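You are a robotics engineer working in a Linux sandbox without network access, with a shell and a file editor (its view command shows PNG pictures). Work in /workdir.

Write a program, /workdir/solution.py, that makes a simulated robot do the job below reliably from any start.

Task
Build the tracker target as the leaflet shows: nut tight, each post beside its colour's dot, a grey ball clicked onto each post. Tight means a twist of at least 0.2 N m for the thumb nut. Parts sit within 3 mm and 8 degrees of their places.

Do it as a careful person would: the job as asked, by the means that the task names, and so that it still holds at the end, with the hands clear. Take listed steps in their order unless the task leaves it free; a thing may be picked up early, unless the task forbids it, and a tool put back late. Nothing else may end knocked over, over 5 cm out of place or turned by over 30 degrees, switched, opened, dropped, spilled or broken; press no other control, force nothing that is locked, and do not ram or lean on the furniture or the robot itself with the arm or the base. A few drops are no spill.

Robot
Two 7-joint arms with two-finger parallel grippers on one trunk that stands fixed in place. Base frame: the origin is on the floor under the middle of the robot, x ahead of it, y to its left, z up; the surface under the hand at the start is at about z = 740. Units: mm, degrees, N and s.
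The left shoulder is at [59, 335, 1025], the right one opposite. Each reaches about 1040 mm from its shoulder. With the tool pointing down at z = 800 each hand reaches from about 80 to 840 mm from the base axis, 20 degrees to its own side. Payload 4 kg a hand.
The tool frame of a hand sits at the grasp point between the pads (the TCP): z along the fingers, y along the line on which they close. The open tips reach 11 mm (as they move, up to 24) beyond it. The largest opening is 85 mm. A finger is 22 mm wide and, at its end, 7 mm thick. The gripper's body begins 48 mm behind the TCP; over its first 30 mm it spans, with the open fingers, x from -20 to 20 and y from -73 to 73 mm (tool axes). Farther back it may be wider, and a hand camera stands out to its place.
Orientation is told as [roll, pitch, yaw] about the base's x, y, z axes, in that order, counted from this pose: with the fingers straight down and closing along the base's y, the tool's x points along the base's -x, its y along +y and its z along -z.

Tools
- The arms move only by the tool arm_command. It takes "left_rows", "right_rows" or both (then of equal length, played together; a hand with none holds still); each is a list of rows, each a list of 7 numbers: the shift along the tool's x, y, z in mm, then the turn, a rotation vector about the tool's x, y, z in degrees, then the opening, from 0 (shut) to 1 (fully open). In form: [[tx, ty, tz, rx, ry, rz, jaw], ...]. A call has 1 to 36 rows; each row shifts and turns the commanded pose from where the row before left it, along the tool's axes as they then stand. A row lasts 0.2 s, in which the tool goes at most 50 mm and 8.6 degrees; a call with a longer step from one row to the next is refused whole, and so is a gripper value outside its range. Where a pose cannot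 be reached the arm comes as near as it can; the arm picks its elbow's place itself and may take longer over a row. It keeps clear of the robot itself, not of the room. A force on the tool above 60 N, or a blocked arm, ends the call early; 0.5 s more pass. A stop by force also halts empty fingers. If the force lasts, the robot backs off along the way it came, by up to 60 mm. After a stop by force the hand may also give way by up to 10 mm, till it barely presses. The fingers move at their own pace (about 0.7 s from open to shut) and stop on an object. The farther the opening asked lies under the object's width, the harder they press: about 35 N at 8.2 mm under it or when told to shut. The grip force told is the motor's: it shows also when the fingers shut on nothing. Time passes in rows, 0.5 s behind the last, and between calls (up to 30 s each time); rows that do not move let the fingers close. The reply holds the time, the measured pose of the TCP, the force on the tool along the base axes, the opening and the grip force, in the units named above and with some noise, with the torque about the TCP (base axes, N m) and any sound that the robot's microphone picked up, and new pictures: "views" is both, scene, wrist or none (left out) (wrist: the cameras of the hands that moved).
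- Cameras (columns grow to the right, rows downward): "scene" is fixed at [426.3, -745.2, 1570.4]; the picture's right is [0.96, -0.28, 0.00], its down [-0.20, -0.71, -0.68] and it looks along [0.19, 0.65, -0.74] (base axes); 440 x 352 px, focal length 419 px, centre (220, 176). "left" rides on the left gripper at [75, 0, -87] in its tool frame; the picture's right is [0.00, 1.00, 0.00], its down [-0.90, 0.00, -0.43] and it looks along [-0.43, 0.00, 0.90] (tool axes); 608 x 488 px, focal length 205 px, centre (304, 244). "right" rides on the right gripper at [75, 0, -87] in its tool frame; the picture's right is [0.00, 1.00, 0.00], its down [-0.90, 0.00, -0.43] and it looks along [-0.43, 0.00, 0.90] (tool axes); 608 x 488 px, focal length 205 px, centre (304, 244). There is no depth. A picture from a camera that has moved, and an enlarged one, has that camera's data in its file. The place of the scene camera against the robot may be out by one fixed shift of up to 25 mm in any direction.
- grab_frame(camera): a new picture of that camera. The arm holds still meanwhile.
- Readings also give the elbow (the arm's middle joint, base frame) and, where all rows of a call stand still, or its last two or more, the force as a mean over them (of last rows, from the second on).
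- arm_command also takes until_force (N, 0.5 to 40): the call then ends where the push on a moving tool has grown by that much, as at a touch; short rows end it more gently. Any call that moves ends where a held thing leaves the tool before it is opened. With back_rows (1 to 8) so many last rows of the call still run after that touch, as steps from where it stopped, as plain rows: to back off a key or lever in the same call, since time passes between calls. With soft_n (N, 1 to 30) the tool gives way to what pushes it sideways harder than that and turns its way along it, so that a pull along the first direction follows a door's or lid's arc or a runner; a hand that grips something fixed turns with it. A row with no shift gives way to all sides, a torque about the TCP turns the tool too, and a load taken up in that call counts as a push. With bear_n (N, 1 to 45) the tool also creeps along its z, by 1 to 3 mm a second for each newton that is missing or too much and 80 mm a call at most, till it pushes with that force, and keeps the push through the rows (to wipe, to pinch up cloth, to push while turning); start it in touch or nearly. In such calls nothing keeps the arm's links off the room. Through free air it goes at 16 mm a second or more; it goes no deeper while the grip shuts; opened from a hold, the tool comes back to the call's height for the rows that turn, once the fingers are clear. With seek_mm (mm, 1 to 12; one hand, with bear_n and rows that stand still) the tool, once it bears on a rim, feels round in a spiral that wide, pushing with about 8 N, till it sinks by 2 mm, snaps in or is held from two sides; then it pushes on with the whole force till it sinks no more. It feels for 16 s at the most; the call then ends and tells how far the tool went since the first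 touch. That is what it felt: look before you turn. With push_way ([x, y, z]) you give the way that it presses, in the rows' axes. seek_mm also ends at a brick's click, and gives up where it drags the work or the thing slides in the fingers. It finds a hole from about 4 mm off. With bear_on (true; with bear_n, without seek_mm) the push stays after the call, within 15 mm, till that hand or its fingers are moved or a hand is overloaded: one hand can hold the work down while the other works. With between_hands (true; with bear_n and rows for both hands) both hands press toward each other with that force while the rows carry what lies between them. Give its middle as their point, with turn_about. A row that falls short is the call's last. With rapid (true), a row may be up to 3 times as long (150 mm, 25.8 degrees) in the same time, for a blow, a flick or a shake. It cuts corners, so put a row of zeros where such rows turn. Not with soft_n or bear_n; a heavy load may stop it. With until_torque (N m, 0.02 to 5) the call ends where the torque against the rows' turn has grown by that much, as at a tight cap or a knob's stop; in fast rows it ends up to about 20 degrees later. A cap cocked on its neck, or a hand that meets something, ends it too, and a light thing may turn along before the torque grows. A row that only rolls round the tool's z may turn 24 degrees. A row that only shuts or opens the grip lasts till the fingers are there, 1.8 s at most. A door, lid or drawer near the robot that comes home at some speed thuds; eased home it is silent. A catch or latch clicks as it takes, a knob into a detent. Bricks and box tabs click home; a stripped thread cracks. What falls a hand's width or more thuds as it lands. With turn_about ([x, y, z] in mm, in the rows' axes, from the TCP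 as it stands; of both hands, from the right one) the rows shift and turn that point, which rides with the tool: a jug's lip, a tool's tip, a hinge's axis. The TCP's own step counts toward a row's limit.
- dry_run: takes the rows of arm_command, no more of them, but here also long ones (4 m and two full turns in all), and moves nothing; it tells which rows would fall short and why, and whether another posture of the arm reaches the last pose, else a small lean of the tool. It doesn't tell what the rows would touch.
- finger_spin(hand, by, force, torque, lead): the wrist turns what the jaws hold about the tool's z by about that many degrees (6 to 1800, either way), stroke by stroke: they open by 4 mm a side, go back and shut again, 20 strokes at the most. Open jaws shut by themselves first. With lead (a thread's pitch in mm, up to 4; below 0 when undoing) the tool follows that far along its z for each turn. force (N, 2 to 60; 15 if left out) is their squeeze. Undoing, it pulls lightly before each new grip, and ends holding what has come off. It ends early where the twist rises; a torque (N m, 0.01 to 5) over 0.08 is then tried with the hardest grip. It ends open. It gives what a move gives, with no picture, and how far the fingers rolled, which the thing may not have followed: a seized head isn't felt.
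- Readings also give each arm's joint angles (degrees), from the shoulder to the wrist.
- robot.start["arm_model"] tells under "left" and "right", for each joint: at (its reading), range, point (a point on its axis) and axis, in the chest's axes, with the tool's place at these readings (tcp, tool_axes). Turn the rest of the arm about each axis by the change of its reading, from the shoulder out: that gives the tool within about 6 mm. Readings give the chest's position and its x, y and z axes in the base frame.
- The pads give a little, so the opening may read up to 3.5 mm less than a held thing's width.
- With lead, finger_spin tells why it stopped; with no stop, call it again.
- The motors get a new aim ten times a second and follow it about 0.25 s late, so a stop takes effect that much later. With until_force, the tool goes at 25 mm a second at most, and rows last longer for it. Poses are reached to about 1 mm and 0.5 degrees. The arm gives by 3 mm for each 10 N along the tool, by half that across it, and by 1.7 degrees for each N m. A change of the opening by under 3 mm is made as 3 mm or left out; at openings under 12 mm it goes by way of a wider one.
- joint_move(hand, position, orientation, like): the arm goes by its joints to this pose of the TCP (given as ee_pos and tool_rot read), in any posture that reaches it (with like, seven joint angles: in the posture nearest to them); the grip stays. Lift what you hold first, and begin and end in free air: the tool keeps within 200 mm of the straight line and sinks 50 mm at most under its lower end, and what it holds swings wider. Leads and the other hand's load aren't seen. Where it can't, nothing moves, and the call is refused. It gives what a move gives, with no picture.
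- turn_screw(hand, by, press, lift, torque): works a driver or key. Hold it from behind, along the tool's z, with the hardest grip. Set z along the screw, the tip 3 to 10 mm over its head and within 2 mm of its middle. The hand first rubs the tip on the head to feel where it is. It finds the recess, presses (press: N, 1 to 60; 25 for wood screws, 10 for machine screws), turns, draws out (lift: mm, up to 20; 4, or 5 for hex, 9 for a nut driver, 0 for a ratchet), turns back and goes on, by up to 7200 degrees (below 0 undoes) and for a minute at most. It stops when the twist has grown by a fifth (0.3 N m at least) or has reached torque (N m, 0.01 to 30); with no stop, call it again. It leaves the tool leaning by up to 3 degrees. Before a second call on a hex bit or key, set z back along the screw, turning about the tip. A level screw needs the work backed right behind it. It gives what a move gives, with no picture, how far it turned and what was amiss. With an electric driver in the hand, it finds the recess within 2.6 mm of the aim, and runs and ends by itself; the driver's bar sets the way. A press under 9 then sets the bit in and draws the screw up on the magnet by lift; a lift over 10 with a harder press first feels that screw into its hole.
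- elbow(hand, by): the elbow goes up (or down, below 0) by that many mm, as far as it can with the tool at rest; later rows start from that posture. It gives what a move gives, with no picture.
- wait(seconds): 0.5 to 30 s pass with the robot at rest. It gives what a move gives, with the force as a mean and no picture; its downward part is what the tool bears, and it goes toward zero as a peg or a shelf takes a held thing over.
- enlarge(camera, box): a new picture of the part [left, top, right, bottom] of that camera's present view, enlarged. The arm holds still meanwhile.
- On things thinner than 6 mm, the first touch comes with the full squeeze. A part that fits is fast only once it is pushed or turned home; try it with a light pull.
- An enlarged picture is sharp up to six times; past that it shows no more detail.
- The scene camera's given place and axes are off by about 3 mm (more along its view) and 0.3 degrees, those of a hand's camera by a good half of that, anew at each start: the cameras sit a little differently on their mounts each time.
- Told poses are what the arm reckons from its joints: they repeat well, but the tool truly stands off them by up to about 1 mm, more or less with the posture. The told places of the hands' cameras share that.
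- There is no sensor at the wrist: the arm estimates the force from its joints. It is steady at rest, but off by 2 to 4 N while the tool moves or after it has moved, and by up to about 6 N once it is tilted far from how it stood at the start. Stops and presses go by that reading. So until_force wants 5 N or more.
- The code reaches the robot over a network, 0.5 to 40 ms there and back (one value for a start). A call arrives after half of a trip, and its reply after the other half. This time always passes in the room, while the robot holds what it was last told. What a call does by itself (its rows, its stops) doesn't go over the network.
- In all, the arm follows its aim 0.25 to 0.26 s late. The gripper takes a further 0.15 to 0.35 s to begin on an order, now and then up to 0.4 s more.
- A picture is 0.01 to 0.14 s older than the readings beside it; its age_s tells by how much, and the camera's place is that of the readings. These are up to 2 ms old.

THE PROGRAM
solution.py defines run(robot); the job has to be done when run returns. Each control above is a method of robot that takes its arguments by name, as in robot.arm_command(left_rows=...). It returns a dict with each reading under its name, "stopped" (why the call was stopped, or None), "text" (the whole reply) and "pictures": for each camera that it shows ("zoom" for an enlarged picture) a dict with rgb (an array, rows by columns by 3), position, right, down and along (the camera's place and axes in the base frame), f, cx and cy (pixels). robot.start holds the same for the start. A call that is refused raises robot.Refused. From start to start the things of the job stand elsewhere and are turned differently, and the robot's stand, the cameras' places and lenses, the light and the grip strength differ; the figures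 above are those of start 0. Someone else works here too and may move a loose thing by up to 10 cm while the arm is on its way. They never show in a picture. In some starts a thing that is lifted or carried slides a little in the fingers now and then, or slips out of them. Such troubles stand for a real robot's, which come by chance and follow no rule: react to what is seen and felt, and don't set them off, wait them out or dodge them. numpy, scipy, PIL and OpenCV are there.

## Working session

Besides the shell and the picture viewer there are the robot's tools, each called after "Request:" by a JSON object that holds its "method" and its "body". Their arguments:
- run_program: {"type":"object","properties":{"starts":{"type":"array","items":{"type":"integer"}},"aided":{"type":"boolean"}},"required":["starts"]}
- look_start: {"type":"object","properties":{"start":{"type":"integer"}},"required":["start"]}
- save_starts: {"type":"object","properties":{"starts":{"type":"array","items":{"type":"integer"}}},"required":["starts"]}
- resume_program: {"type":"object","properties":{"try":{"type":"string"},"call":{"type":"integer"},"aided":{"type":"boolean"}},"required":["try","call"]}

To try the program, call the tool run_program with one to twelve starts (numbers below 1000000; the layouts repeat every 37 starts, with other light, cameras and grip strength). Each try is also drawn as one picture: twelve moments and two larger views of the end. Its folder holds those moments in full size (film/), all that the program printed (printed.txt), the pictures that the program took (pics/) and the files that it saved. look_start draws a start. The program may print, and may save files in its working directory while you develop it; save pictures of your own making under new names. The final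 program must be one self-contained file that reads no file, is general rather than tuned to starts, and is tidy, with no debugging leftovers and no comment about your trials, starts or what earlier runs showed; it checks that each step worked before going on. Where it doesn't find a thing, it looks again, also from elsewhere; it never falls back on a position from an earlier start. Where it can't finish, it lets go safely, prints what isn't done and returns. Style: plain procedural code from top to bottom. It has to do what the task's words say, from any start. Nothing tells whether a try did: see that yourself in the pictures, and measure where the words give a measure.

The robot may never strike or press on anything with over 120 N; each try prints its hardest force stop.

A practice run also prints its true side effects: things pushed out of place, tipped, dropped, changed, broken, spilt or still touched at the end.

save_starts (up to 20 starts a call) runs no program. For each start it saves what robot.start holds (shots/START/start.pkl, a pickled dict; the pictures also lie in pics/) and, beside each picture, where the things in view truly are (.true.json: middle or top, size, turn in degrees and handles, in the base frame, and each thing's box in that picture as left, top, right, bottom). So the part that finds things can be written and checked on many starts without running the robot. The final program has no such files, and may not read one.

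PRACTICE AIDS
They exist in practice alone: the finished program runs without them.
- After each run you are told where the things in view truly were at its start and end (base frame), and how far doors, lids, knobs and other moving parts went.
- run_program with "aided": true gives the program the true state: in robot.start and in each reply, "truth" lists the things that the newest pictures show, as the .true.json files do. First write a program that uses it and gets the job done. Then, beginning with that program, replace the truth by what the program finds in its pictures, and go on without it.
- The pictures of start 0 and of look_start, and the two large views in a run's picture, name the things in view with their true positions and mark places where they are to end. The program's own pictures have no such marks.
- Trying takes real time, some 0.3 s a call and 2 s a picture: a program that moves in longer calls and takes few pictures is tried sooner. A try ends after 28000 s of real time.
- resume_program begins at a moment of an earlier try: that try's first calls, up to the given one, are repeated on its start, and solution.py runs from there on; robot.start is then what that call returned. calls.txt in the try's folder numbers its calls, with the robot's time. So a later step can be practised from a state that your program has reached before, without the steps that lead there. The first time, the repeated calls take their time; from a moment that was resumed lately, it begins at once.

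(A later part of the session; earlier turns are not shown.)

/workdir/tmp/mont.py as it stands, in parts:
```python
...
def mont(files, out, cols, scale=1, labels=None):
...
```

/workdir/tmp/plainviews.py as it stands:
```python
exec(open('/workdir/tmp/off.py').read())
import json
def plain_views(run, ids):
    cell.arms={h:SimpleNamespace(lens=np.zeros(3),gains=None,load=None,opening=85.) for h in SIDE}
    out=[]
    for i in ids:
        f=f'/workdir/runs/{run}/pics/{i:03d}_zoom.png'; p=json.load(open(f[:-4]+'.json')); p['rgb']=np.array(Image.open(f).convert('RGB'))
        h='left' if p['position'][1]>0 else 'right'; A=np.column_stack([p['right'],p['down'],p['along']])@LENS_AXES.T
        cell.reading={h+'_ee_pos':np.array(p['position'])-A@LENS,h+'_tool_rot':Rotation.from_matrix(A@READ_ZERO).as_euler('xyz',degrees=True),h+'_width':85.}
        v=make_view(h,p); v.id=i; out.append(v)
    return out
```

Request:
{"method": "resume_program", "body": {"try": "062_start141", "call": 152, "aided": true}}

```text
start 141: the program ran to its end; ended at 337 s after 3 calls; force stops 0; side effects: none; picture: runs/063_start141/film.png
truly, at the start (base frame, mm): short spacer middle [449.0, 32.0, 750.0], turned 157.0 degrees; four-armed star middle [706.0, 335.0, 748.0], turned -83.0 degrees; long spacer middle [531.0, -169.0, 755.0], turned 139.0 degrees; two-armed bar middle [770.0, -287.0, 748.0], turned 78.0 degrees; long post middle [587.0, 305.0, 784.0], turned -90.0 degrees; medium post middle [533.0, 255.0, 774.0], turned -90.0 degrees; short post middle [590.0, 98.0, 760.0], turned -62.0 degrees; medium post middle [587.0, 255.0, 774.0], turned -90.0 degrees; long post middle [587.0, 205.0, 784.0], turned -90.0 degrees; short post middle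 [387.0, 295.0, 760.0], turned 123.0 degrees; thumb nut middle [457.0, -57.0, 747.0], turned 41.0 degrees; marker ball middle [609.0, -173.0, 752.0], turned 45.0 degrees; marker ball middle [542.0, -343.0, 760.0], turned -100.0 degrees; marker ball middle [407.0, -367.0, 752.0], turned 64.0 degrees; marker ball middle [582.0, -302.0, 760.0], turned -82.0 degrees; marker ball middle [587.0, -345.0, 760.0], turned -90.0 degrees
truly, at the end (base frame, mm): short spacer middle [576.0, -45.0, 766.0], turned 158.0 degrees; four-armed star middle [577.0, -43.0, 784.0], turned -91.0 degrees; long spacer middle [575.0, -44.0, 807.0], turned 138.0 degrees; two-armed bar middle [578.0, -44.0, 830.0], turned -87.0 degrees; long post middle [587.0, 305.0, 784.0], turned -90.0 degrees; medium post middle [533.0, 255.0, 774.0], turned -90.0 degrees; short post middle [590.0, 98.0, 760.0], turned -62.0 degrees; medium post middle [587.0, 255.0, 774.0], turned -90.0 degrees; long post middle [587.0, 205.0, 784.0], turned -90.0 degrees; short post middle [387.0, 295.0, 760.0], turned 123.0 degrees; thumb nut middle [438.0, -29.0, 747.0], turned 98.0 degrees; marker ball middle [609.0, -173.0, 752.0], turned 45.0 degrees; marker ball middle [542.0, -343.0, 760.0], turned -100.0 degrees; marker ball middle [407.0, -367.0, 752.0], turned 64.0 degrees; marker ball middle [582.0, -302.0, 760.0], turned -82.0 degrees; marker ball middle [587.0, -345.0, 760.0], turned -90.0 degrees
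left [331.1, 481.5, 979.0] [0.1, 0.0, 179.7] [-2.2, 0.5, 1.0] 34.0 [-0.13, -0.2, 0.03]
right [575.3, -43.2, 874.1] [0.3, 0.7, -150.1] [-0.7, 0.1, 0.0] 25.2 [0.2, -0.23, 0.16]
stopped in row 6 (right hand): the force on the tool changed by as much as was asked; the commanded pose now lies on the row's line, as far along as the tool got
[{'name': 'two-armed bar', 'centre': [578.0, -44.0, 830.0], 'size': [32.0, 127.0, 16.0], 'yaw': -90.0, 'tilt': 0, 'foot_top_z': [822.0, 838.0]}, {'name': 'thumb nut', 'centre': [575.0, -44.0, 854.0], 'size': [26.0, 26.0, 15.0], 'yaw': 43.0, 'tilt': 1, 'foot_top_z': [846.0, 862.0]}]
['time: 336.8', 'fingers rolled: 190.0', 'strokes: 2', 'stopped: the grip shut on nothing'] [572.4, -36.0, 877.5] [-0.6, 0.7, -160.2]
[{'name': 'thumb nut', 'centre': [438.0, -29.0, 747.0], 'size': [26.0, 26.0, 15.0], 'yaw': 98.0, 'tilt': 0, 'foot_top_z': [740.0, 755.0]}]
```

```bash
cd /workdir; cp tmp/sol_final3.py solution.py; d=$(ls -d runs/* | tail -1); echo $d; ls $d/pics | sort -n | tail -6; python - <<E
exec(open('/workdir/tmp/plainviews.py').read())
F=sorted(glob.glob('$d/pics/*_zoom.png'),key=lambda f:int(os.path.basename(f).split('_')[0]))[-2:]
mont([Image.open(f).convert('RGB').point(lambda v:255*(v/255)**.7) for f in F],'tmp/a.png',2,1,[0,1])
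E
```

```text
runs/063_start141
180_zoom.json
180_zoom.png
183_zoom.json
183_zoom.png
```

View /workdir/tmp/a.png

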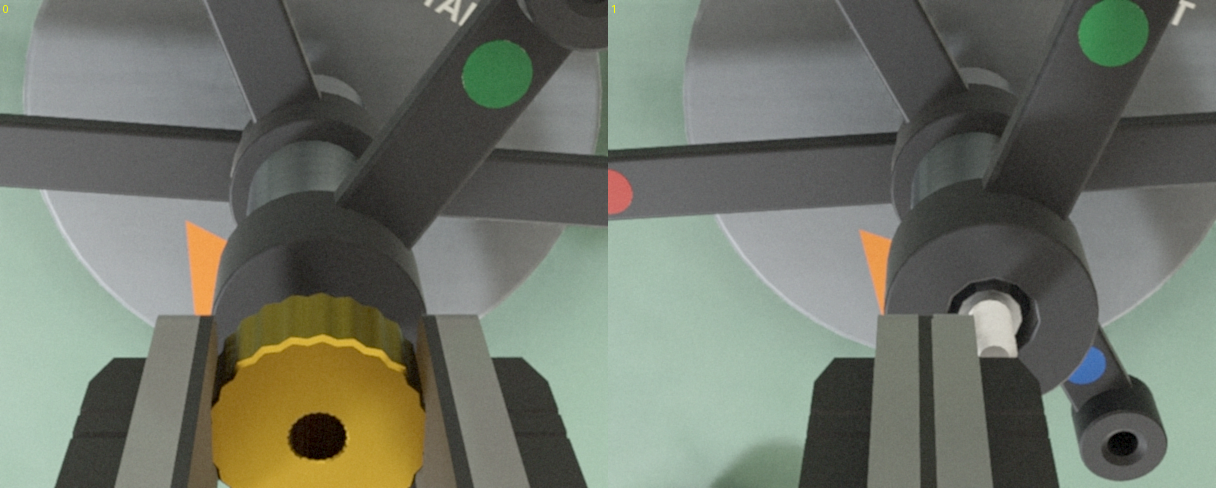

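```bash
cd /workdir; md5sum solution.py tmp/sol_final3.py; ls src; wc -l src/* solution.py; diff -r src tmp/src_final3
```

```text
05a5bed653699f0d4d94b9b436d7fca6  solution.py
05a5bed653699f0d4d94b9b436d7fca6  tmp/sol_final3.py
a_head.py
b_parts.py
c_arm.py
d_cam.py
e_fit.py
f_find.py
g_plan.py
h_look.py
i_work.py
   101 src/a_head.py
   119 src/b_parts.py
   115 src/c_arm.py
   106 src/d_cam.py
   106 src/e_fit.py
   310 src/f_find.py
   420 src/g_plan.py
   198 src/h_look.py
   342 src/i_work.py
  1797 solution.py
  3614 total
diff -r src/f_find.py tmp/src_final3/f_find.py
110d109
<     cell.bare = np.kron(bare, fine) > 0
diff -r src/g_plan.py tmp/src_final3/g_plan.py
260,261c260
<     own = cv2.dilate(height_map(pieces_of(part.kind.shapes, part.pose)), disc(3)) > 0
<     cell.floor = np.maximum(cv2.erode(cell.scenery * ~(cell.bare | own), disc(5)), cell.level)
---
>     cell.floor = np.maximum(cv2.erode(cell.scenery, disc(5)), cell.level)
```

```bash
cd /workdir; cat src/i_work*
```

```text
# ---------------------------------------------------------------- the work

# For each family: the force to lower it with, and the height above its seat under which it has gone on.
FEEL = {"spacer": (12, 5), "frame": (12, 5), "nut": (7, 8), "post": (7, 3.5), "ball": (7, 3.5)}
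AIMS = ((0, 0), (0, 0), (1.3, 0), (-1.3, 0), (0, 1.2), (0, -1.2))       # ahead and aside of the seat as it is seen
TIGHT, NUT_SQUEEZE = 0.2, 31.0     # the twist in N m that the nut must bear, and the squeeze in N to turn it with
MOST_MOVES = 20                    # after so many moves a step is given up


def list_steps():
    """The leaflet's steps in order. Each names a kind of part, what it goes onto, its seat there and how deep."""
    def step(name, kind, onto, seat, depth):
        return SimpleNamespace(name=name, kind=kind, onto=onto, seat=np.array(seat, float), depth=depth, part=None,
                               moves=0)

    stack, z = {}, BASE_TOP
    for kind in (SHORT_SPACER, STAR, LONG_SPACER, BAR):
        stack[kind.name] = step(f"{kind.name} on the stem", kind, None, z * UP, STEM_TOP - z)
        z += kind.height
    nut = step("thumb nut tight", NUT, stack[BAR.name], BAR.height * UP, STEM_TOP - z)
    posts = [step(f"{colour} post on the {frame.name}", POSTS[colour], stack[frame.name], socket - 10 * UP, 10)
             for frame in (STAR, BAR) for colour, socket in frame.seats]
    balls = [step(f"ball on the {post.name}", BALL, post, (post.kind.height - 6) * UP, 6) for post in posts]
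    return [*stack.values(), nut, *posts, *balls]


def seat_of(step):
    """Where a step's part belongs: on what it goes onto, as that has been built or else as it is planned."""
    below = cell.base if step.onto is None else step.onto.part.pose if step.onto.part else seat_of(step.onto)
    return compose(below, (step.seat, np.eye(3)))


def close_on(hand, tool, width, name):
    """Comes down on a thing from above and shuts the fingers on it."""
    play(hand, [raised(tool, 30)], rest=2)
    settle(hand, raised(tool, 30))
    if play(hand, [tool], 5, until_force=8)["stopped"]:
        play(hand, [raised(tool, HOVER)])
        raise Trouble(f"the fingers met something on their way to the {name}")
    closed_to = set_opening(hand, 0)
    if not -5 < closed_to - width < 2:
        let_go(hand)
        raise Trouble(f"the fingers closed to {closed_to} mm instead of on the {name}")


def reach_over(hand, tool, width, gap):
    park(other_hand(hand))
    untangle(hand)
    arm = cell.arms[hand]
    arm.held_width = width
    arm.opening = arm.release = width + 2 * gap
    travel(hand, raised(tool, HOVER))


def pick_up(move):
    """Takes the part as planned; gives False, with nothing touched, if a close look calls for a new plan."""
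    hand, part = move.hand, move.part
    arm, planned = cell.arms[hand], compose(part.pose, move.grip)
    reach_over(hand, planned, move.width, move.play)
    look_around(hand)
    look_closely(hand, part)
    tool = compose(part.pose, move.grip)
    if length(tool[0] - planned[0]) > 8 or length(turn_of(tool[1] @ planned[1].T)) > 12 or np.isinf(
            pose_cost(hand, tool, move.width, room_without(part), HOVER, move.play)):
        return False
    close_on(hand, tool, move.width, part.kind.name)
    arm.load, arm.hold, arm.origin, part.pose = part, compose(inverse(tool_pose(hand)), part.pose), part.pose, None
    arm.hold[0][1] = inverse(move.grip)[0][1]
    play(hand, [raised(tool, 14)], 4, rest=0)
    play(hand, [raised(tool, HOVER)], 12)
    check_load(hand)
    return True


def shift_target(move):
    """Tips and slides the target as planned; if it sticks and leans instead of sliding, it is eased back."""
    hand, start, goal = move.hand, compose(cell.base, move.grip), compose(move.goal, move.grip)
    reach_over(hand, start, move.width, PLAY)
    close_on(hand, start, move.width, "target")
    play(hand, [compose(pose, move.grip) for pose in move.tipping], 6)
    for pose in (raised(start, UNLOAD), raised(goal, UNLOAD), goal):
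        play(hand, [pose], 3, rest=5)
        log('shift', tool_pose(hand)[0] - pose[0], cell.reading[hand + '_force'], cell.reading[hand + '_width'])
    if tool_pose(hand)[0][2] < goal[0][2] + 4:
        move_target(cell.base, move.goal)
    else:
        play(hand, [start], 3, rest=5)
    let_go(hand)


def holding_at(hand, pose):
    """The tool's pose that puts its load at `pose`."""
    return compose(pose, inverse(cell.arms[hand].hold))


def let_go(hand):
    arm = cell.arms[hand]
    arm.load = None
    set_opening(hand, arm.release)
    play(hand, [raised(arm.aim, 20)], 7, rest=0)
    play(hand, [within_reach(hand, raised(arm.aim, HOVER - 20))], 12)


def ease_down(hand):
    """Lowers a frame that stands on its far end till it lies all but flat; it turns between the pads as it goes."""
    arm, start = cell.arms[hand], tool_pose(hand)
    heading, tilt = heading_and_tilt(start[1])
    pinch = (finger_tip(arm.held_width) - 5) * UP
    span = np.linalg.norm(np.vstack(pieces_of(arm.load.kind.shapes, arm.hold)) - pinch, axis=1).max()
    slope = np.arcsin(min((placed(pinch, start)[2] - TABLE - 4) / span, 1))
    angles = np.linspace(slope, 10 / span, 20)
    arc = span * (np.outer(np.cos(angles), along(heading)) + np.outer(np.sin(angles), UP))
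    turns = [tool_axes(heading, angle) for angle in np.linspace(tilt, 0, 20)]
    play(hand, [(placed(pinch, start) + point - arc[0] - axes @ pinch, axes) for point, axes in zip(arc, turns)], 6,
         until_force=15)


def set_down(hand, pose):
    part = cell.arms[hand].load
    travel(hand, holding_at(hand, raised(pose, 25)))
    look_at_load(hand)
    play(hand, [holding_at(hand, raised(pose, 14))], rest=2)
    settle(hand, holding_at(hand, raised(pose, 14)))
    feel_down(hand, 18, 5)
    check_load(hand)
    if part.kind.family == "frame" and heading_and_tilt(tool_pose(hand)[1])[1] < -50:
        ease_down(hand)
    part.pose = pose
    let_go(hand)


def hover_near(hand, step, seat):
    """Brings the load near its seat, held back where there is room so that the camera sees past it."""
    part = cell.arms[hand].load
    room = room_without(part)
    for back, up in ((18, 14), (9, 26), (0, 40), (0, 14)):
        place, axes = holding_at(hand, raised(seat, step.depth + up))
        tool = place - back * along(heading_and_tilt(axes)[0]), axes
        if pose_cost(hand, tool, part.kind.width, room, 0) < np.inf:
            break
    travel(hand, tool)


def clicks_on(hand):
    """Pushes the ball home; tells whether it was heard to snap."""
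    return any("snap" in feel_down(hand, 3, force)["text"] for force in (18, 26))


def bring_home(hand, step, spin):
    """Lowers the load onto its seat, and looks and aims anew till it goes on. Gives the seat as it was seen."""
    kind = step.kind
    force, slack = FEEL[kind.family]
    for ahead, aside in AIMS:
        hover_near(hand, step, spun(seat_of(step), spin))
        if not look_at_load(hand):
            raise Trouble(f"the {kind.name} doesn't sit in the fingers as it should")
        seat = look_at_seat(hand, step)
        heading = heading_and_tilt(tool_pose(hand)[1])[0]
        tool = holding_at(hand, spun((seat[0] + ahead * along(heading) + aside * along(heading + 90), seat[1]), spin))
        if np.isinf(pose_cost(hand, raised(tool, 3), kind.width, [(obstacles(), np.inf)], 0)):
            raise Trouble(f"the {kind.name} has slid too far in the fingers")
        play(hand, [raised(tool, step.depth + 14)], 8, rest=0)
        play(hand, [raised(tool, step.depth + 3)], 4, rest=2)
        settle(hand, raised(tool, step.depth + 3))
        log('over', load_pose(hand)[0] - seat[0])
        feel_down(hand, step.depth + 6, force, 2 if step.depth < 15 else 4)
        check_load(hand)
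        log('down', load_pose(hand)[0] - seat[0])
        if load_pose(hand)[0][2] - seat[0][2] < slack and (kind is not BALL or clicks_on(hand)):
            return seat
        log('RETRY')
        play(hand, [raised(tool, step.depth + 14)], 5)
    raise Trouble(f"the {kind.name} doesn't go onto its seat")


def twist(hand, opening, by, **options):
    """Grips the nut anew with the wrist in the middle of its range, turns it slowly on, and opens."""
    place, axes = cell.arms[hand].aim = tool_pose(hand)
    back = wrap(heading_and_tilt(axes)[0] - arm_bearing(hand, (place, axes))) - by / 2
    play(hand, [(place, axes @ turn([0, 0, back * share])) for share in (0.5, 1)])
    set_opening(hand, opening)
    log('grip', cell.reading[hand + "_grasp_force"])
    path = [(place, axes @ turn([0, 0, back + angle])) for angle in range(3, by + 1, 3)]
    stopped = play(hand, path, **options)["stopped"]
    set_opening(hand, NUT.width + 2 * PLAY)
    log('twist', stopped)
    return stopped


def nut_opening(hand):
    """The opening to ask for so that the pads press on the nut as they should, or else as hard as they can."""
    for under in range(6, 12):
        set_opening(hand, NUT.width - under)
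        squeeze = cell.reading[hand + "_grasp_force"]
        set_opening(hand, NUT.width + 2 * PLAY)
        if squeeze > NUT_SQUEEZE:
            return NUT.width - under
    return 0


def has_turned(hand):
    """Whether the star shows that the loose base has begun to turn along with the nut."""
    star = next(part for part in cell.parts if part.kind is STAR)
    result = measure(hand, STAR.shapes, star.pose, on_floor(2, 3), star.pose[0], 6)
    return result.share < 0.3 or length(turn_of(result.pose[1] @ star.pose[1].T)) > 2.5


def tighten(hand):
    """Spins the nut down, turns it on till the pads slip or the base yields, and tests that it bears the twist."""
    arm = cell.arms[hand]
    arm.load, arm.opening = None, NUT.width + 2 * PLAY
    for _ in range(15):
        if order("finger_spin", hand=hand, by=1500, force=15, torque=TIGHT, lead=0.75)["stopped"]:
            arm.aim = tool_pose(hand)
            opening = nut_opening(hand)
            for _ in range(6):
                twist(hand, opening, 24)
                if has_turned(hand):
                    break
            if all(twist(hand, opening, 45, until_torque=TIGHT) for _ in range(2)):
                return True
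    return False


def put_on(move, step):
    """Seats the load; it counts as on if it is seen there, or if it was felt to go on and lies nowhere else."""
    hand, kind = move.hand, step.kind
    seat = bring_home(hand, step, turn_of(move.goal[1] @ seat_of(step)[1].T)[2])
    holds = kind is not NUT or tighten(hand)
    let_go(hand)
    if not holds:
        raise Trouble("the nut doesn't come tight")
    seen = find_on_seat(hand, kind, seat)
    if seen is None:
        survey()
    step.part = next((part for part in cell.parts if part.kind is kind and part.pose is None), None)
    if step.part is None:
        raise Trouble(f"the {kind.name} has come off its seat")
    step.part.pose, step.part.built = (seat_of(step)[0], (seen or seat)[1]), True
    if kind is NUT:
        follow_target(hand)


def empty_hands():
    """Puts what a hand still holds back where it came from."""
    for hand, arm in cell.arms.items():
        if arm.load:
            set_down(hand, arm.origin)


def carry_out(move, step):
    if move.aim == "shift":
        shift_target(move)
        cell.stale = True
    elif pick_up(move):
        if move.aim == "seat":
            put_on(move, step)
        else:
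            set_down(move.hand, move.goal)
            cell.stale = move.aim == "rescue"


def work_at(steps):
    """Makes one move toward the first of these steps, which are all that is left to do."""
    empty_hands()
    if cell.stale:
        survey()
    move = plan_clearing(steps) or choose_move(steps[0])
    log('PLAN', steps[0].name, move.aim, move.hand, move.cost, *(heading_and_tilt((cell.base if move.aim == 'shift' else move.part.pose)[1] @ move.grip[1])), *([move.goal[0], len(move.tipping)] if move.aim == 'shift' else [move.part.kind.name, move.part.pose[0], move.goal[0], *heading_and_tilt(move.goal[1] @ move.grip[1])]))
    try:
        carry_out(move, steps[0])
    except Trouble:
        cell.arms[move.hand].mishaps.append(cell.arms[move.hand].goal)
        raise


def inspect(steps):
    """Looks once more at each ball, or at its post if it has none; what is missing is to be done again."""
    balls = [step for step in steps if step.kind is BALL and step.onto.part]
    if balls:
        empty_hands()
        park("left")
        go_to_view("right", cell.base[0], 0)
    for ball in balls:
        for step in (ball, ball.onto) if ball.part else (ball.onto,):
            if find_on_seat("right", step.kind, step.part.pose):
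                break
            print(f"{step.name}: it is no longer on its seat")
            step.part.built, step.part.pose, cell.stale = False, None, True
            step.part = None


def build(steps):
    """Works through the steps, surveying the table anew after each trouble, till all are done or one is hopeless.

    What has been built is inspected at the end and whenever a step drags on.
    """
    while (to_do := [step for step in steps if not step.part]) and to_do[0].moves < MOST_MOVES:
        step = to_do[0]
        step.moves += 1
        try:
            if step.moves % 5 == 0:
                inspect(steps)
            else:
                work_at(to_do)
            if all(other.part for other in steps):
                inspect(steps)
        except Trouble as trouble:
            log('TROUBLE', trouble)
            print(f"{step.name}: {trouble}")
            cell.stale = True


def stand_clear(hand):
    """Puts a load back where it came from, or else down on what lies under it, and takes the hand away."""
    arm = cell.arms[hand]
    with suppress(Trouble):
        if arm.load:
            set_down(hand, arm.origin)
    try:
        if arm.load:
            feel_down(hand, load_pose(hand)[0][2] - TABLE, 5)
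            let_go(hand)
        park(hand)
    except Trouble as trouble:
        print(f"The {hand} hand is not parked: {trouble}")


def run(robot):
    cell.robot, cell.reading = robot, robot.start
    cell.arms = {hand: measure_arm(hand) for hand in SIDE}
    cell.parts = [SimpleNamespace(kind=kind, pose=None, built=False) for kind in STOCK]
    cell.base, cell.floor, cell.surveys, cell.stale, cell.doubted, cell.lost = None, None, 0, True, [], {}
    steps = list_steps()
    for hand in SIDE:
        with suppress(Trouble):
            swing_to(hand, rest_pose(hand))
    build(steps)
    for hand in SIDE:
        stand_clear(hand)
    undone = [step.name for step in steps if not step.part]
    print("Not done: " + "; ".join(undone) if undone else "The tracker target is built.")
```

```bash
cd /workdir; cat src/c_arm.py; cat tmp/r6.py; cat tmp/mk.sh tmp/final.sh; grep -n "def check_load" -A22 src/h_look.py; grep -n "lost" src/*.py
```

```text
# ---------------------------------------------------------------- arms

GIVE = 1.5          # mm by which the arm may give for each N


def order(name, **arguments):
    try:
        reply = getattr(cell.robot, name)(**arguments)
    except cell.robot.Refused as refusal:
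        raise Trouble(f"{name} was refused ({refusal})") from None
    if "left_ee_pos" in reply:
        cell.reading = reply
    return reply


def tool_pose(hand):
    axes = Rotation.from_euler("xyz", cell.reading[hand + "_tool_rot"], degrees=True).as_matrix() @ READ_ZERO
    return np.array(cell.reading[hand + "_ee_pos"], float), axes


def measure_arm(hand):
    model = cell.reading["arm_model"][hand]
    joints = np.array(model["point"])
    return SimpleNamespace(
        shoulder=joints[1] @ np.array(cell.reading["chest axes"]) + cell.reading["chest position"],
        upper=length(joints[3] - joints[1]), fore=length(joints[5] - joints[3]), hand=length(model["tcp"] - joints[5]),
        aim=tool_pose(hand), opening=FULL_OPENING, lens=np.zeros(3), gains=None, load=None, hold=None,
        held_width=0, release=FULL_OPENING, origin=None, goal=tool_pose(hand), mishaps=[])


def arm_bearing(hand, pose):
    arm = cell.arms[hand]
    return bearing(pose[0] - arm.hand * pose[1][:, 2] - arm.shoulder)


def strain(hand, pose):
    """How awkward a pose is for the arm: 0 if easy, infinite if out of reach, and more where it has had trouble."""
    arm = cell.arms[hand]
    wrist = pose[0] - arm.hand * pose[1][:, 2]
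    span = length(wrist - arm.shoulder)
    spare = arm.upper + arm.fore - span
    heading, tilt = heading_and_tilt(pose[1])
    swing = abs(wrap(heading - arm_bearing(hand, pose)))
    if spare < 5 or span < 285 or wrist[0] < 190 or swing > 135 or SIDE[hand] * pose[0][1] < -260:
        return np.inf
    out = (wrist - arm.shoulder) / span
    down = (out[2] * out - UP) / length(out[2] * out - UP)
    fold = np.arccos((arm.fore ** 2 + span ** 2 - arm.upper ** 2) / (2 * arm.fore * span))
    bend = np.degrees(np.arccos((np.cos(fold) * out + np.sin(fold) * down) @ pose[1][:, 2]))
    if bend > 105:
        return np.inf
    sideways = abs(np.sin(np.radians(tilt))) * min(swing, 90) / 30
    mishaps = sum(length(place - pose[0]) < 45 and (axes * pose[1]).sum() > 2.88 for place, axes in arm.mishaps)
    return (max(0, 1 - spare / 40) + max(0, 350 - span) / 60 + max(0, 15 - bend) / 30 + (swing / 130) ** 2
            + sideways ** 2 + 0.5 * mishaps * (mishaps - 1))


def play(hand, poses, step=25.0, rest=3, **options):
    """Leads the tool straight through the poses in rows of at most `step`, rests, and gives the last reply."""
    arm = cell.arms[hand]
    place, axes = arm.aim
    rows = []
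    for next_place, next_axes in poses:
        spin = turn_of(axes.T @ next_axes)
        count = int(max(1, np.ceil(length(next_place - place) / step), np.ceil(length(spin) / 8)))
        for _ in range(count):
            rows.append([*(axes.T @ (next_place - place) / count), *(spin / count)])
            axes = axes @ turn(spin / count)
        place = next_place
    rows = np.insert(np.array(rows + rest * [[0.0] * 6]), 6, arm.opening / FULL_OPENING, 1)
    arm.aim = place, axes
    for batch in np.array_split(rows, int(np.ceil(len(rows) / 36))):
        reply = order("arm_command", **{hand + "_rows": batch.tolist()}, **options)
        if reply["stopped"]:
            arm.aim = tool_pose(hand)
            break
    return reply


def settle(hand, pose):
    """Nudges the tool till it reads plumb over or at the pose; a single move leaves it about 1 mm off."""
    for _ in range(8):
        if length((tool_pose(hand)[0] - pose[0])[:2]) < 0.5:
            break
        cell.arms[hand].aim = tool_pose(hand)
        play(hand, [pose], rest=2)


def feel_down(hand, by, force, step=2.0):
    """Lowers the tool by so much and by what the arm gives, till it feels the force."""
    return play(hand, [raised(cell.arms[hand].aim, -by - GIVE * force)], step, rest=0, until_force=force)


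def is_at(hand, pose):
    place, axes = tool_pose(hand)
    return length(place - pose[0]) < 4 and length(turn_of(axes.T @ pose[1])) < 2


def swing_to(hand, pose):
    """Goes to a pose in free air by the joints, and so untangles the arm."""
    direction = arm_bearing(hand, pose)
    roll = wrap(heading_and_tilt(pose[1])[0] - direction)
    like = [-SIDE[hand] * direction, 35, 0, 85, 0, 55, -SIDE[hand] * roll]
    orientation = Rotation.from_matrix(pose[1] @ READ_ZERO).as_euler("xyz", degrees=True)
    order("joint_move", hand=hand, position=pose[0].tolist(), orientation=orientation.tolist(),
          like=[float(angle) for angle in like])
    cell.arms[hand].aim = pose if is_at(hand, pose) else tool_pose(hand)


def set_opening(hand, opening):
    cell.arms[hand].opening = float(np.clip(opening, 0, FULL_OPENING))
    play(hand, [], rest=7)
    return cell.reading[hand + "_width"]



ARM_MODEL = {'left': {'at': [-6.37, 30.68, -42.63, 77.97, 20.65, 79.12, 144.09], 'range': [[-175.0, 175.0], [-126.0, 126.0], [-175.0, 175.0], [2.0, 145.0], [-175.0, 175.0], [-117.0, 117.0], [-175.0, 175.0]], 'point': [[60.0, 330.0, -128.4], [59.4, 335.3, 0.0], [165.4, 353.6, 180.9], [268.9, 360.4, 364.1], [431.3, 235.0, 327.1], [515.3, 173.6, 307.2], [515.4, 173.5, 139.7]], 'axis': [[0.0, 0.0, -1.0], [-0.111, 0.9938, 0.0], [0.5071, 0.0567, 0.86], [0.4971, 0.7959, -0.3456], [0.7943, -0.5777, -0.188], [0.5883, 0.8086, 0.0008], [0.0011, 0.0002, -1.0]], 'slides': [False, False, False, False, False, False, False], 'tcp': [515.6, 173.5, -2.3], 'tool_axes': [[-1.0, 0.0022, -0.0011], [0.0022, 1.0, 0.0002], [0.0011, 0.0002, -1.0]]}, 'right': {'at': [-4.89, 18.72, -42.42, 83.09, 12.59, 83.01, 142.48], 'range': [[-175.0, 175.0], [-126.0, 126.0], [-175.0, 175.0], [2.0, 145.0], [-175.0, 175.0], [-117.0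, 117.0], [-175.0, 175.0]], 'point': [[60.0, -330.0, -128.4], [59.5, -335.4, 0.0], [126.3, -347.5, 199.2], [189.9, -348.2, 399.9], [350.3, -217.1, 376.0], [433.6, -152.9, 363.1], [433.5, -152.7, 195.7]], 'axis': [[0.0, 0.0, 1.0], [0.0853, 0.9964, 0.0], [-0.3199, 0.0274, -0.9471], [-0.5735, 0.79, 0.2165], [-0.7872, -0.6047, 0.1213], [-0.6092, 0.793, 0.0002], [-0.0002, -0.0004, 1.0]], 'slides': [False, False, False, False, False, False, False], 'tcp': [433.6, -152.7, 53.6], 'tool_axes': [[-1.0, -0.0001, -0.0002], [-0.0001, 1.0, 0.0004], [0.0002, 0.0004, -1.0]]}}

class Proxy:
    def __init__(self, robot):
        self.r = robot; self.start = dict(robot.start); self.start.setdefault('arm_model', ARM_MODEL)
        self.start['pictures'] = {h: robot.grab_frame(camera=h)['pictures'][h] for h in SIDE}
        self.start.update({k: v for k, v in robot.wait(seconds=0.5).items() if k != 'pictures'})
    def __getattr__(self, n): return getattr(self.r, n)
def resume(robot, built):
    cell.robot = Proxy(robot); cell.reading = cell.robot.start
    cell.arms = {hand: measure_arm(hand) for hand in SIDE}
    cell.parts = [SimpleNamespace(kind=kind, pose=None, built=False) for kind in STOCK]
    cell.base, cell.floor, cell.surveys, cell.stale = None, None, 0, True
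    steps = list_steps()
    for hand in SIDE:
        p, a = tool_pose(hand); play(hand, [(np.array([*p[:2], max(p[2], 1000)]), a)]); swing_to(hand, rest_pose(hand))
    cell.base = BASE0; cell.home = BASE0[0]
    for i in built:
        s = steps[i]; s.part = next(p for p in cell.parts if p.kind is s.kind and not p.built); s.part.pose = seat_of(s); s.part.built = True
    return steps

BASE0 = (np.array([725., -95, 740]), turn(5 * UP))
_run = run
_list_steps = list_steps
def run(robot):
    global list_steps
    cell.doubted, cell.lost = [], {}
    if robot.start['time'] > 10:
        steps = resume(robot, range(4))
        cell.base = None
        built = [p for p in cell.parts if p.built]
        V = scan_table(np.zeros(3)); cell.base = find_base(V); cell.home = cell.base[0]
        for s in steps[:4]: s.part.pose = seat_of(s)
        for s in steps[5:]: s.moves = 99
        build(steps)
        print([s.part is not None for s in steps[:5]])
        return
    cell.robot, cell.reading = robot, robot.start
    cell.arms = {hand: measure_arm(hand) for hand in SIDE}
    cell.parts = [SimpleNamespace(kind=kind, pose=None, built=False) for kind in STOCK]
    cell.base, cell.floor, cell.surveys, cell.stale = None, None, 0, True
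    for hand in SIDE: swing_to(hand, rest_pose(hand))
    step = list_steps()[-1]; step.moves = 1
    survey()
    for k in range(5):
        ball = min([p for p in cell.parts if p.kind is BALL and p.pose], key=lambda p: length(p.pose[0] - [732, -310, 750]))
        if length(ball.pose[0] - [732, -310, 750]) > 40: break
        for plan in (lambda part: plan_move(part, step), plan_rescue, plan_squeeze):
            m = plan(ball)
            log('PLAN', m.cost)
            if m.cost < np.inf: break
        try: carry_out(m, step)
        except Trouble as t: print(t); cell.stale = True; cell.arms[m.hand].mishaps.append(cell.arms[m.hand].goal)
        if cell.stale: survey()
#!/bin/bash
# usage: mk.sh runfile  -> dev build with logging
cd /workdir; cat src/[a-y]_*.py tmp/devlog.py "$@" > solution.py; python -m py_compile solution.py && wc -l solution.py
#!/bin/bash
# builds the final file: src without the log lines
cd /workdir; cat src/[a-y]_*.py | grep -v -E '^\s*(log|DBG)\(' > tmp/final.py; python -m py_compile tmp/final.py && wc -l tmp/final.py
src/g_plan.py:326:    One that was lost over the target and shows nowhere may be caught on it; now and then that is tipped to free it.
src/g_plan.py:337:    lost_at = cell.lost.get(step.kind.name)
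src/g_plan.py:338:    if step.moves % 5 == 3 and lost_at is not None and length((lost_at - cell.base[0])[:2]) < CROWDED:
src/g_plan.py:339:        direction = bearing(lost_at - cell.base[0]) + 120 * (step.moves // 5)
src/g_plan.py:398:        cell.lost[name] = tool_pose(hand)[0]
src/i_work.py:333:    cell.base, cell.floor, cell.surveys, cell.stale, cell.doubted, cell.lost = None, None, 0, True, [], {}
```

```bash
cd /workdir; ls -d */ | head; ls tries 2>/dev/null | tail -30; d=$(ls -d */062_start141 2>/dev/null); echo $d; sed -n 138,166p $d/calls.txt | cut -c1-260
```

```text
__pycache__/
pics/
runs/
shots/
src/
start0/
tmp/
runs/062_start141
138 292.9 s enlarge
139 294.4 s arm_command
140 295.5 s arm_command
141 296.6 s arm_command
142 298.9 s arm_command
143 301.4 s arm_command
144 302.8 s arm_command
145 304.7 s arm_command
146 308.3 s arm_command
147 308.3 s enlarge
148 308.5 s enlarge
149 309.7 s arm_command
150 311.2 s arm_command
151 312.4 s arm_command
152 314.1 s arm_command
153 336.8 s finger_spin
154 339.1 s arm_command
155 341.5 s arm_command
156 344.0 s arm_command
157 346.3 s arm_command
158 348.6 s arm_command
159 351.1 s arm_command
160 353.6 s arm_command
161 355.9 s arm_command
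162 358.3 s arm_command
163 360.8 s arm_command
164 363.3 s arm_command
165 365.6 s arm_command
166 367.5 s arm_command
```

```bash
cd /workdir; for f in runs/*/printed.txt; do awk -v f=$f '/PLAN.*thumb nut tight seat/{on=1} /PLAN/ && !/thumb nut tight seat/{on=0} on && /down/{print f, $0}' $f; done | cut -c1-120 | tail -70; sed -n 385,420p src/g_plan.py; cat tmp/devlog.py; grep -h "finger_spin" runs/*/calls.txt | wc -l
```

```text
        play(hand, [goal])
    if not is_at(hand, goal):
        swing_to(hand, within_reach(hand, raised(goal, max(0, tool_pose(hand)[0][2] - goal[0][2]))))
        play(hand, [goal])
        check_load(hand)
    if not is_at(hand, goal):
        raise Trouble(f"the {hand} arm fell short of its pose")


def check_load(hand):
    arm = cell.arms[hand]
    if arm.load and cell.reading[hand + "_width"] < arm.held_width - 6:
        name, arm.load = arm.load.kind.name, None
        cell.lost[name] = tool_pose(hand)[0]
        raise Trouble(f"the {name} is no longer between the fingers")


def rest_pose(hand):
    return np.array([330.0, SIDE[hand] * 480, 980]), tool_axes(0, 0)


def park(hand):
    if not is_at(hand, rest_pose(hand)):
        travel(hand, rest_pose(hand))


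def untangle(hand):
    """A steep grip can leave the wrist or the shoulder flipped over, which costs range; they are turned back."""
    joints = np.array(cell.reading[hand + "_joint angles"])
    if joints[1] < 0 or abs(joints[[0, 2, 4]]).max() > 100:
        pose = np.array([570.0, SIDE[hand] * 480, 1030]), tool_axes(0, 35)
        travel(hand, pose)
        with suppress(Trouble):
            swing_to(hand, pose)



import pickle, time
LOG = open('log.txt', 'w')
def log(*a): print(*[np.round(v,2).tolist() if isinstance(v,(np.ndarray,float,np.floating)) else v for v in a], file=LOG, flush=True)
VIEWS = []
_order = order
NCALL = [0]
TRUTH = {}
def order(name, **a):
    NCALL[0] += 1
    r = _order(name, **a)
    if r.get('truth'): TRUTH[NCALL[0]] = r['truth']; pickle.dump(TRUTH, open('truth.pkl', 'wb'))
    if name != 'enlarge':
        h = a.get('hand') or ('left' if 'left_rows' in a else 'right')
        c = cell.reading
        hd, tl = heading_and_tilt(tool_pose(h)[1])
        extra = {k: v for k, v in a.items() if 'rows' not in k and k not in ('hand', 'like', 'position', 'orientation')}
        note = [l for l in r['text'].split('\n') if not l.startswith(('time', 'left_', 'right_', 'chest', 'left joints allow', 'right joints allow'))]
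        if r['stopped']: note = ['STOP:' + str(r['stopped'])] + [l for l in note if str(r['stopped']) not in l]
        if 'push_way' in extra: extra['push_way'] = 1
        log(' ', NCALL[0], name[:5], h[0], c['time'], c[h+'_ee_pos'], round(float(wrap(hd)),1), round(float(tl),1), 'F', c[h+'_force'], 'w', c[h+'_width'], c[h+'_grasp_force'], [int(j) for j in c[h+'_joint angles']], extra or '', note or '')
    return r
_make_view = make_view
def make_view(hand, picture):
    v = _make_view(hand, picture)
    v.id = NCALL[0]
    VIEWS.append(dict(id=NCALL[0], hand=hand, pic={k: x for k, x in picture.items() if k != 'rgb'}, reading={k: x for k, x in cell.reading.items() if k not in ('pictures', 'text', 'arm_model')}, lens=cell.arms[hand].lens.copy()))
    pickle.dump(VIEWS, open('views.pkl', 'wb'))
    return v

FITS = []
def DBG(view, shapes, pose):
    FITS.append(dict(id=view.id, shapes=shapes, pose=pose, eye=view.eye, axes=view.axes, hidden=np.packbits(view.hidden)))
    pickle.dump(FITS, open('fits.pkl', 'wb'))
288
```

```bash
cd /workdir; cat runs/063*/printed.txt | cut -c1-700 | head -40; grep -h " grip " runs/05*/printed.txt | head -5
```

```text
left [331.1, 481.5, 979.0] [0.1, 0.0, 179.7] [-2.2, 0.5, 1.0] 34.0 [-0.13, -0.2, 0.03]
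right [575.3, -43.2, 874.1] [0.3, 0.7, -150.1] [-0.7, 0.1, 0.0] 25.2 [0.2, -0.23, 0.16]
stopped in row 6 (right hand): the force on the tool changed by as much as was asked; the commanded pose now lies on the row's line, as far along as the tool got
[{'name': 'two-armed bar', 'centre': [578.0, -44.0, 830.0], 'size': [32.0, 127.0, 16.0], 'yaw': -90.0, 'tilt': 0, 'foot_top_z': [822.0, 838.0]}, {'name': 'thumb nut', 'centre': [575.0, -44.0, 854.0], 'size': [26.0, 26.0, 15.0], 'yaw': 43.0, 'tilt': 1, 'foot_top_z': [846.0, 862.0]}]
['time: 336.8', 'fingers rolled: 190.0', 'strokes: 2', 'stopped: the grip shut on nothing'] [572.4, -36.0, 877.5] [-0.6, 0.7, -160.2]
[{'name': 'thumb nut', 'centre': [438.0, -29.0, 747.0], 'size': [26.0, 26.0, 15.0], 'yaw': 98.0, 'tilt': 0, 'foot_top_z': [740.0, 755.0]}]
```

```bash
cd /workdir; for f in runs/*/log.txt; do awk -v f=$f '/PLAN.*thumb nut tight seat/{on=1} /PLAN/ && !/thumb nut tight seat/{on=0} on && /^down/{print f, $0, "|", substr(prev,1,110)} {prev=$0}' $f; done | cut -c1-190 | tail -60; grep -h "finge " runs/*/log.txt | sed 's/.*\[.STOP/STOP/' | sed 's/[0-9.]\+/N/g' | sort | uniq -c | sort -rn | head -20 | cut -c1-250
```

```text
runs/032_start26/log.txt down [-0.05, -0.12, 7.75] |   269 arm_c r 600.1 [673.6, -94.5, 871.8] 14.4 1.8 F [-0.6, -0.5, 2.6] w 24.1 28.1 [18, 55, -6, 50, 5, 72, -9]
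runs/032_start27/log.txt down [0.02, -0.16, 6.06] |   147 arm_c r 281.9 [575.4, -145.4, 871.0] 15.1 1.0 F [0.3, 1.5, 0.3] w 25.9 35.8 [15, 40, -6, 80, 5, 57, -8] 
runs/032_start28/log.txt down [-0.1, -0.13, 5.49] |   208 arm_c r 412.8 [573.6, -95.1, 871.1] 29.0 0.8 F [1.2, -0.7, 1.5] w 25.9 20.0 [5, 48, -37, 75, 30, 65, -17
runs/032_start29/log.txt down [0.03, 0.4, 5.06] |   278 arm_c l 590.5 [624.3, 54.6, 870.5] -28.9 -0.2 F [0.6, -0.1, -0.2] w 25.4 42.4 [26, 52, 1, 57, -1, 70, 3]
runs/032_start30/log.txt down [-0.43, 0.14, 5.74] |   160 arm_c r 315.0 [574.7, -45.7, 871.8] 30.3 0.7 F [0.8, 0.0, 0.5] w 25.2 30.7 [26, 46, -4, 69, 3, 63, 0] {'
runs/032_start31/log.txt down [0.09, 0.06, 4.99] |   227 arm_c r 497.0 [574.4, -96.0, 871.4] 30.2 0.3 F [-0.2, -1.4, 2.3] w 26.1 24.7 [13, 45, -20, 75, 16, 62, -
runs/033_start27/log.txt down [0.28, -0.26, 6.24] |   408 arm_c r 943.4 [574.4, -145.6, 870.5] 15.4 1.2 F [0.3, 2.2, -2.0] w 25.9 35.8 [9, 42, -18, 80, 14, 58, -1
runs/033_start32/log.txt down [0.64, -0.03, 4.98] |   431 arm_c r 943.3 [624.6, 5.5, 871.5] 30.0 1.1 F [0.5, 0.4, 2.4] w 25.5 44.2 [37, 55, 18, 50, -15, 74, 7] {'
runs/033_start35/log.txt down [-0.08, -0.44, 5.5] |   343 arm_c r 762.3 [624.6, 4.3, 871.8] 29.7 0.6 F [-1.2, 1.1, 0.1] w 26.1 39.8 [24, 57, -19, 48, 17, 76, -9] 
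runs/037_start35/log.txt down [0.07, 0.09, 5.88] |   233 arm_c r 495.6 [624.1, 4.2, 870.9] 30.6 0.5 F [-1.5, 0.7, -0.8] w 24.1 39.6 [14, 64, -51, 47, 45, 82, -20
runs/039_start54/log.txt down [0.04, 0.01, 5.43] |   218 arm_c r 430.7 [574.9, -95.0, 871.8] 29.9 0.6 F [-0.5, -0.8, 4.0] w 25.6 41.3 [17, 43, -12, 75, 10, 61, -
runs/039_start55/log.txt down [1.08, -0.88, 4.56] |   145 arm_c r 270.0 [675.9, -44.8, 870.9] 30.1 0.0 F [0.6, 1.3, -0.3] w 26.1 27.2 [23, 61, -6, 37, 5, 81, 3] {
runs/039_start56/log.txt down [0.7, 0.54, 6.03] |   144 arm_c r 269.6 [674.5, -45.3, 874.2] 29.8 0.9 F [0.1, -0.2, 2.1] w 24.0 40.4 [24, 59, 0, 40, 0, 79, 4] {'
runs/039_start57/log.txt down [-0.12, 0.35, 5.85] |   311 arm_c r 679.2 [574.7, -144.8, 871.5] 14.2 0.4 F [-0.5, 0.6, 1.1] w 24.0 27.0 [22, 40, 5, 80, -4, 58, -2]
runs/039_start58/log.txt down [-0.1, 0.41, 5.13] |   195 arm_c r 386.2 [673.0, -45.5, 871.3] 30.3 0.6 F [0.1, 0.0, 1.0] w 26.0 30.0 [25, 59, 2, 40, -2, 79, 6] {'
runs/039_start59/log.txt down [-0.18, -0.09, 4.89] |   199 arm_c r 434.0 [574.5, -144.9, 870.9] 15.9 1.1 F [-1.4, -1.1, -1.1] w 25.2 30.0 [-6, 51, -51, 79, 41, 67,
runs/043_start44/log.txt down [0.28, -0.04, 5.67] |   223 arm_c r 450.2 [623.9, 5.3, 871.3] 30.7 5.3 F [-0.9, -1.1, 0.1] w 25.6 24.3 [28, 52, -5, 57, 4, 65, -2] {
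runs/043_start46/log.txt down [0.01, -0.14, 5.38] |   170 arm_c r 339.1 [625.7, 5.4, 871.7] 30.1 0.8 F [-2.2, -0.3, -0.2] w 25.2 33.8 [20, 59, -30, 47, 26, 77, -1
runs/043_start62/log.txt down [-0.03, -0.04, 4.62] |   187 arm_c l 344.2 [574.7, 4.2, 871.0] -30.1 0.5 F [-0.2, 2.7, 2.2] w 25.5 39.1 [17, 53, -33, 63, 28, 70, -18
runs/043_start74/log.txt down [-0.36, 0.1, 5.53] |   190 arm_c r 366.8 [724.3, -95.4, 871.8] 13.9 2.6 F [1.2, -0.5, -0.8] w 24.0 28.8 [17, 64, -8, 31, 7, 82, -7]
runs/043_start91/log.txt down [0.09, 0.73, 5.21] |   224 arm_c r 445.2 [574.9, -94.5, 871.0] 30.9 0.8 F [1.0, 1.6, -7.9] w 24.0 31.9 [17, 43, -12, 75, 9, 60, 0] 
runs/043_start95/log.txt down [0.09, 0.21, 4.94] |   196 arm_c r 397.0 [674.0, -45.3, 871.0] 29.8 0.6 F [-2.1, 1.6, 3.7] w 25.0 37.0 [22, 60, -7, 40, 6, 79, 2] {
runs/044_start1/log.txt down [0.38, -0.61, 5.14] |   420 arm_c r 938.0 [675.2, -45.4, 871.2] 32.4 0.2 F [-0.6, -0.5, 1.5] w 23.9 43.7 [24, 60, 0, 38, 0, 80, 7] {
runs/044_start11/log.txt down [0.6, 0.05, 7.39] |   485 arm_c l 1111.8 [543.5, 36.4, 873.6] -29.7 0.5 F [1.1, 0.5, -0.2] w 25.6 23.9 [44, 44, 25, 76, -20, 63, 1
runs/044_start2/log.txt down [0.42, -0.06, 5.77] |   354 arm_c r 772.1 [625.8, -44.2, 871.6] 29.6 0.1 F [0.8, 0.7, -0.1] w 24.1 26.4 [26, 52, -1, 55, 1, 71, 1] {
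runs/044_start5/log.txt down [0.03, 0.1, 4.86] |   530 arm_c r 1180.4 [634.7, -5.4, 871.1] 34.4 0.9 F [0.6, -1.2, 2.2] w 24.0 23.6 [19, 59, -30, 47, 26, 77, -6
runs/047_start104/log.txt down [0.38, 0.42, 5.2] |   157 arm_c r 298.3 [574.9, -44.8, 870.9] 29.8 1.0 F [-0.2, -0.2, 1.7] w 25.2 35.8 [33, 45, 8, 70, -7, 63, 5] 
     48 STOP:the twist at the wrist rose to the torque asked for', 'fingers rolled: N', 'strokes: N']
     11   N finge r N [N, -N, N] -N -N F [N, -N, N] w N N [N, N, N, N, -N, N, -N] {'by': N, 'force': N, 'torque': N, 'lead': N} ['fingers rolled: N', 'strokes: N']
      9   N finge r N [N, -N, N] -N -N F [N, N, -N] w N N [N, N, N, N, -N, N, -N] {'by': N, 'force': N, 'torque': N, 'lead': N} ['fingers rolled: N', 'strokes: N']
      6   N finge r N [N, -N, N] -N -N F [N, N, N] w N N [N, N, N, N, -N, N, -N] {'by': N, 'force': N, 'torque': N, 'lead': N} ['fingers rolled: N', 'strokes: N']
      6   N finge r N [N, -N, N] -N -N F [-N, -N, N] w N N [N, N, N, N, -N, N, -N] {'by': N, 'force': N, 'torque': N, 'lead': N} ['fingers rolled: N', 'strokes: N']
      5   N finge r N [N, N, N] -N N F [-N, N, -N] w N N [N, N, N, N, -N, N, -N] {'by': N, 'force': N, 'torque': N, 'lead': N} ['fingers rolled: N', 'strokes: N']
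      5   N finge r N [N, -N, N] -N -N F [N, -N, -N] w N N [N, N, N, N, -N, N, -N] {'by': N, 'force': N, 'torque': N, 'lead': N} ['fingers rolled: N', 'strokes: N']
      5   N finge r N [N, -N, N] -N -N F [-N, N, -N] w N N [N, N, N, N, -N, N, -N] {'by': N, 'force': N, 'torque': N, 'lead': N} ['fingers rolled: N', 'strokes: N']
      5   N finge r N [N, -N, N] -N -N F [-N, -N, -N] w N N [N, N, N, N, -N, N, -N] {'by': N, 'force': N, 'torque': N, 'lead': N} ['fingers rolled: N', 'strokes: N']
      4   N finge r N [N, -N, N] -N N F [N, -N, -N] w N N [N, N, N, N, -N, N, -N] {'by': N, 'force': N, 'torque': N, 'lead': N} ['fingers rolled: N', 'strokes: N']
      3   N finge r N [N, N, N] -N N F [N, -N, N] w N N [N, N, N, N, -N, N, -N] {'by': N, 'force': N, 'torque': N, 'lead': N} ['fingers rolled: N', 'strokes: N']
      3   N finge r N [N, N, N] -N N F [-N, -N, N] w N N [N, N, N, N, -N, N, -N] {'by': N, 'force': N, 'torque': N, 'lead': N} ['fingers rolled: N', 'strokes: N']
      3   N finge r N [N, N, N] -N -N F [-N, -N, N] w N N [N, N, N, N, -N, N, -N] {'by': N, 'force': N, 'torque': N, 'lead': N} ['fingers rolled: N', 'strokes: N']
      3   N finge r N [N, -N, N] -N N F [-N, N, N] w N N [N, N, N, N, -N, N, -N] {'by': N, 'force': N, 'torque': N, 'lead': N} ['fingers rolled: N', 'strokes: N']
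      3   N finge r N [N, -N, N] -N N F [-N, N, -N] w N N [N, N, N, N, -N, N, -N] {'by': N, 'force': N, 'torque': N, 'lead': N} ['fingers rolled: N', 'strokes: N']
      3   N finge r N [N, -N, N] -N -N F [-N, N, N] w N N [N, N, N, N, -N, N, -N] {'by': N, 'force': N, 'torque': N, 'lead': N} ['fingers rolled: N', 'strokes: N']
      2   N finge r N [N, N, N] -N -N F [N, -N, N] w N N [N, N, N, N, -N, N, -N] {'by': N, 'force': N, 'torque': N, 'lead': N} ['fingers rolled: N', 'strokes: N']
      2   N finge r N [N, -N, N] N N F [-N, N, N] w N N [N, N, N, N, N, -N, -N] {'by': N, 'force': N, 'torque': N, 'lead': N} ['fingers rolled: N', 'strokes: N']
      2   N finge r N [N, -N, N] -N N F [N, N, N] w N N [N, N, N, N, -N, N, -N] {'by': N, 'force': N, 'torque': N, 'lead': N} ['fingers rolled: N', 'strokes: N']
      2   N finge r N [N, -N, N] -N N F [N, N, -N] w N N [N, N, N, N, -N, N, -N] {'by': N, 'force': N, 'torque': N, 'lead': N} ['fingers rolled: N', 'strokes: N']
```

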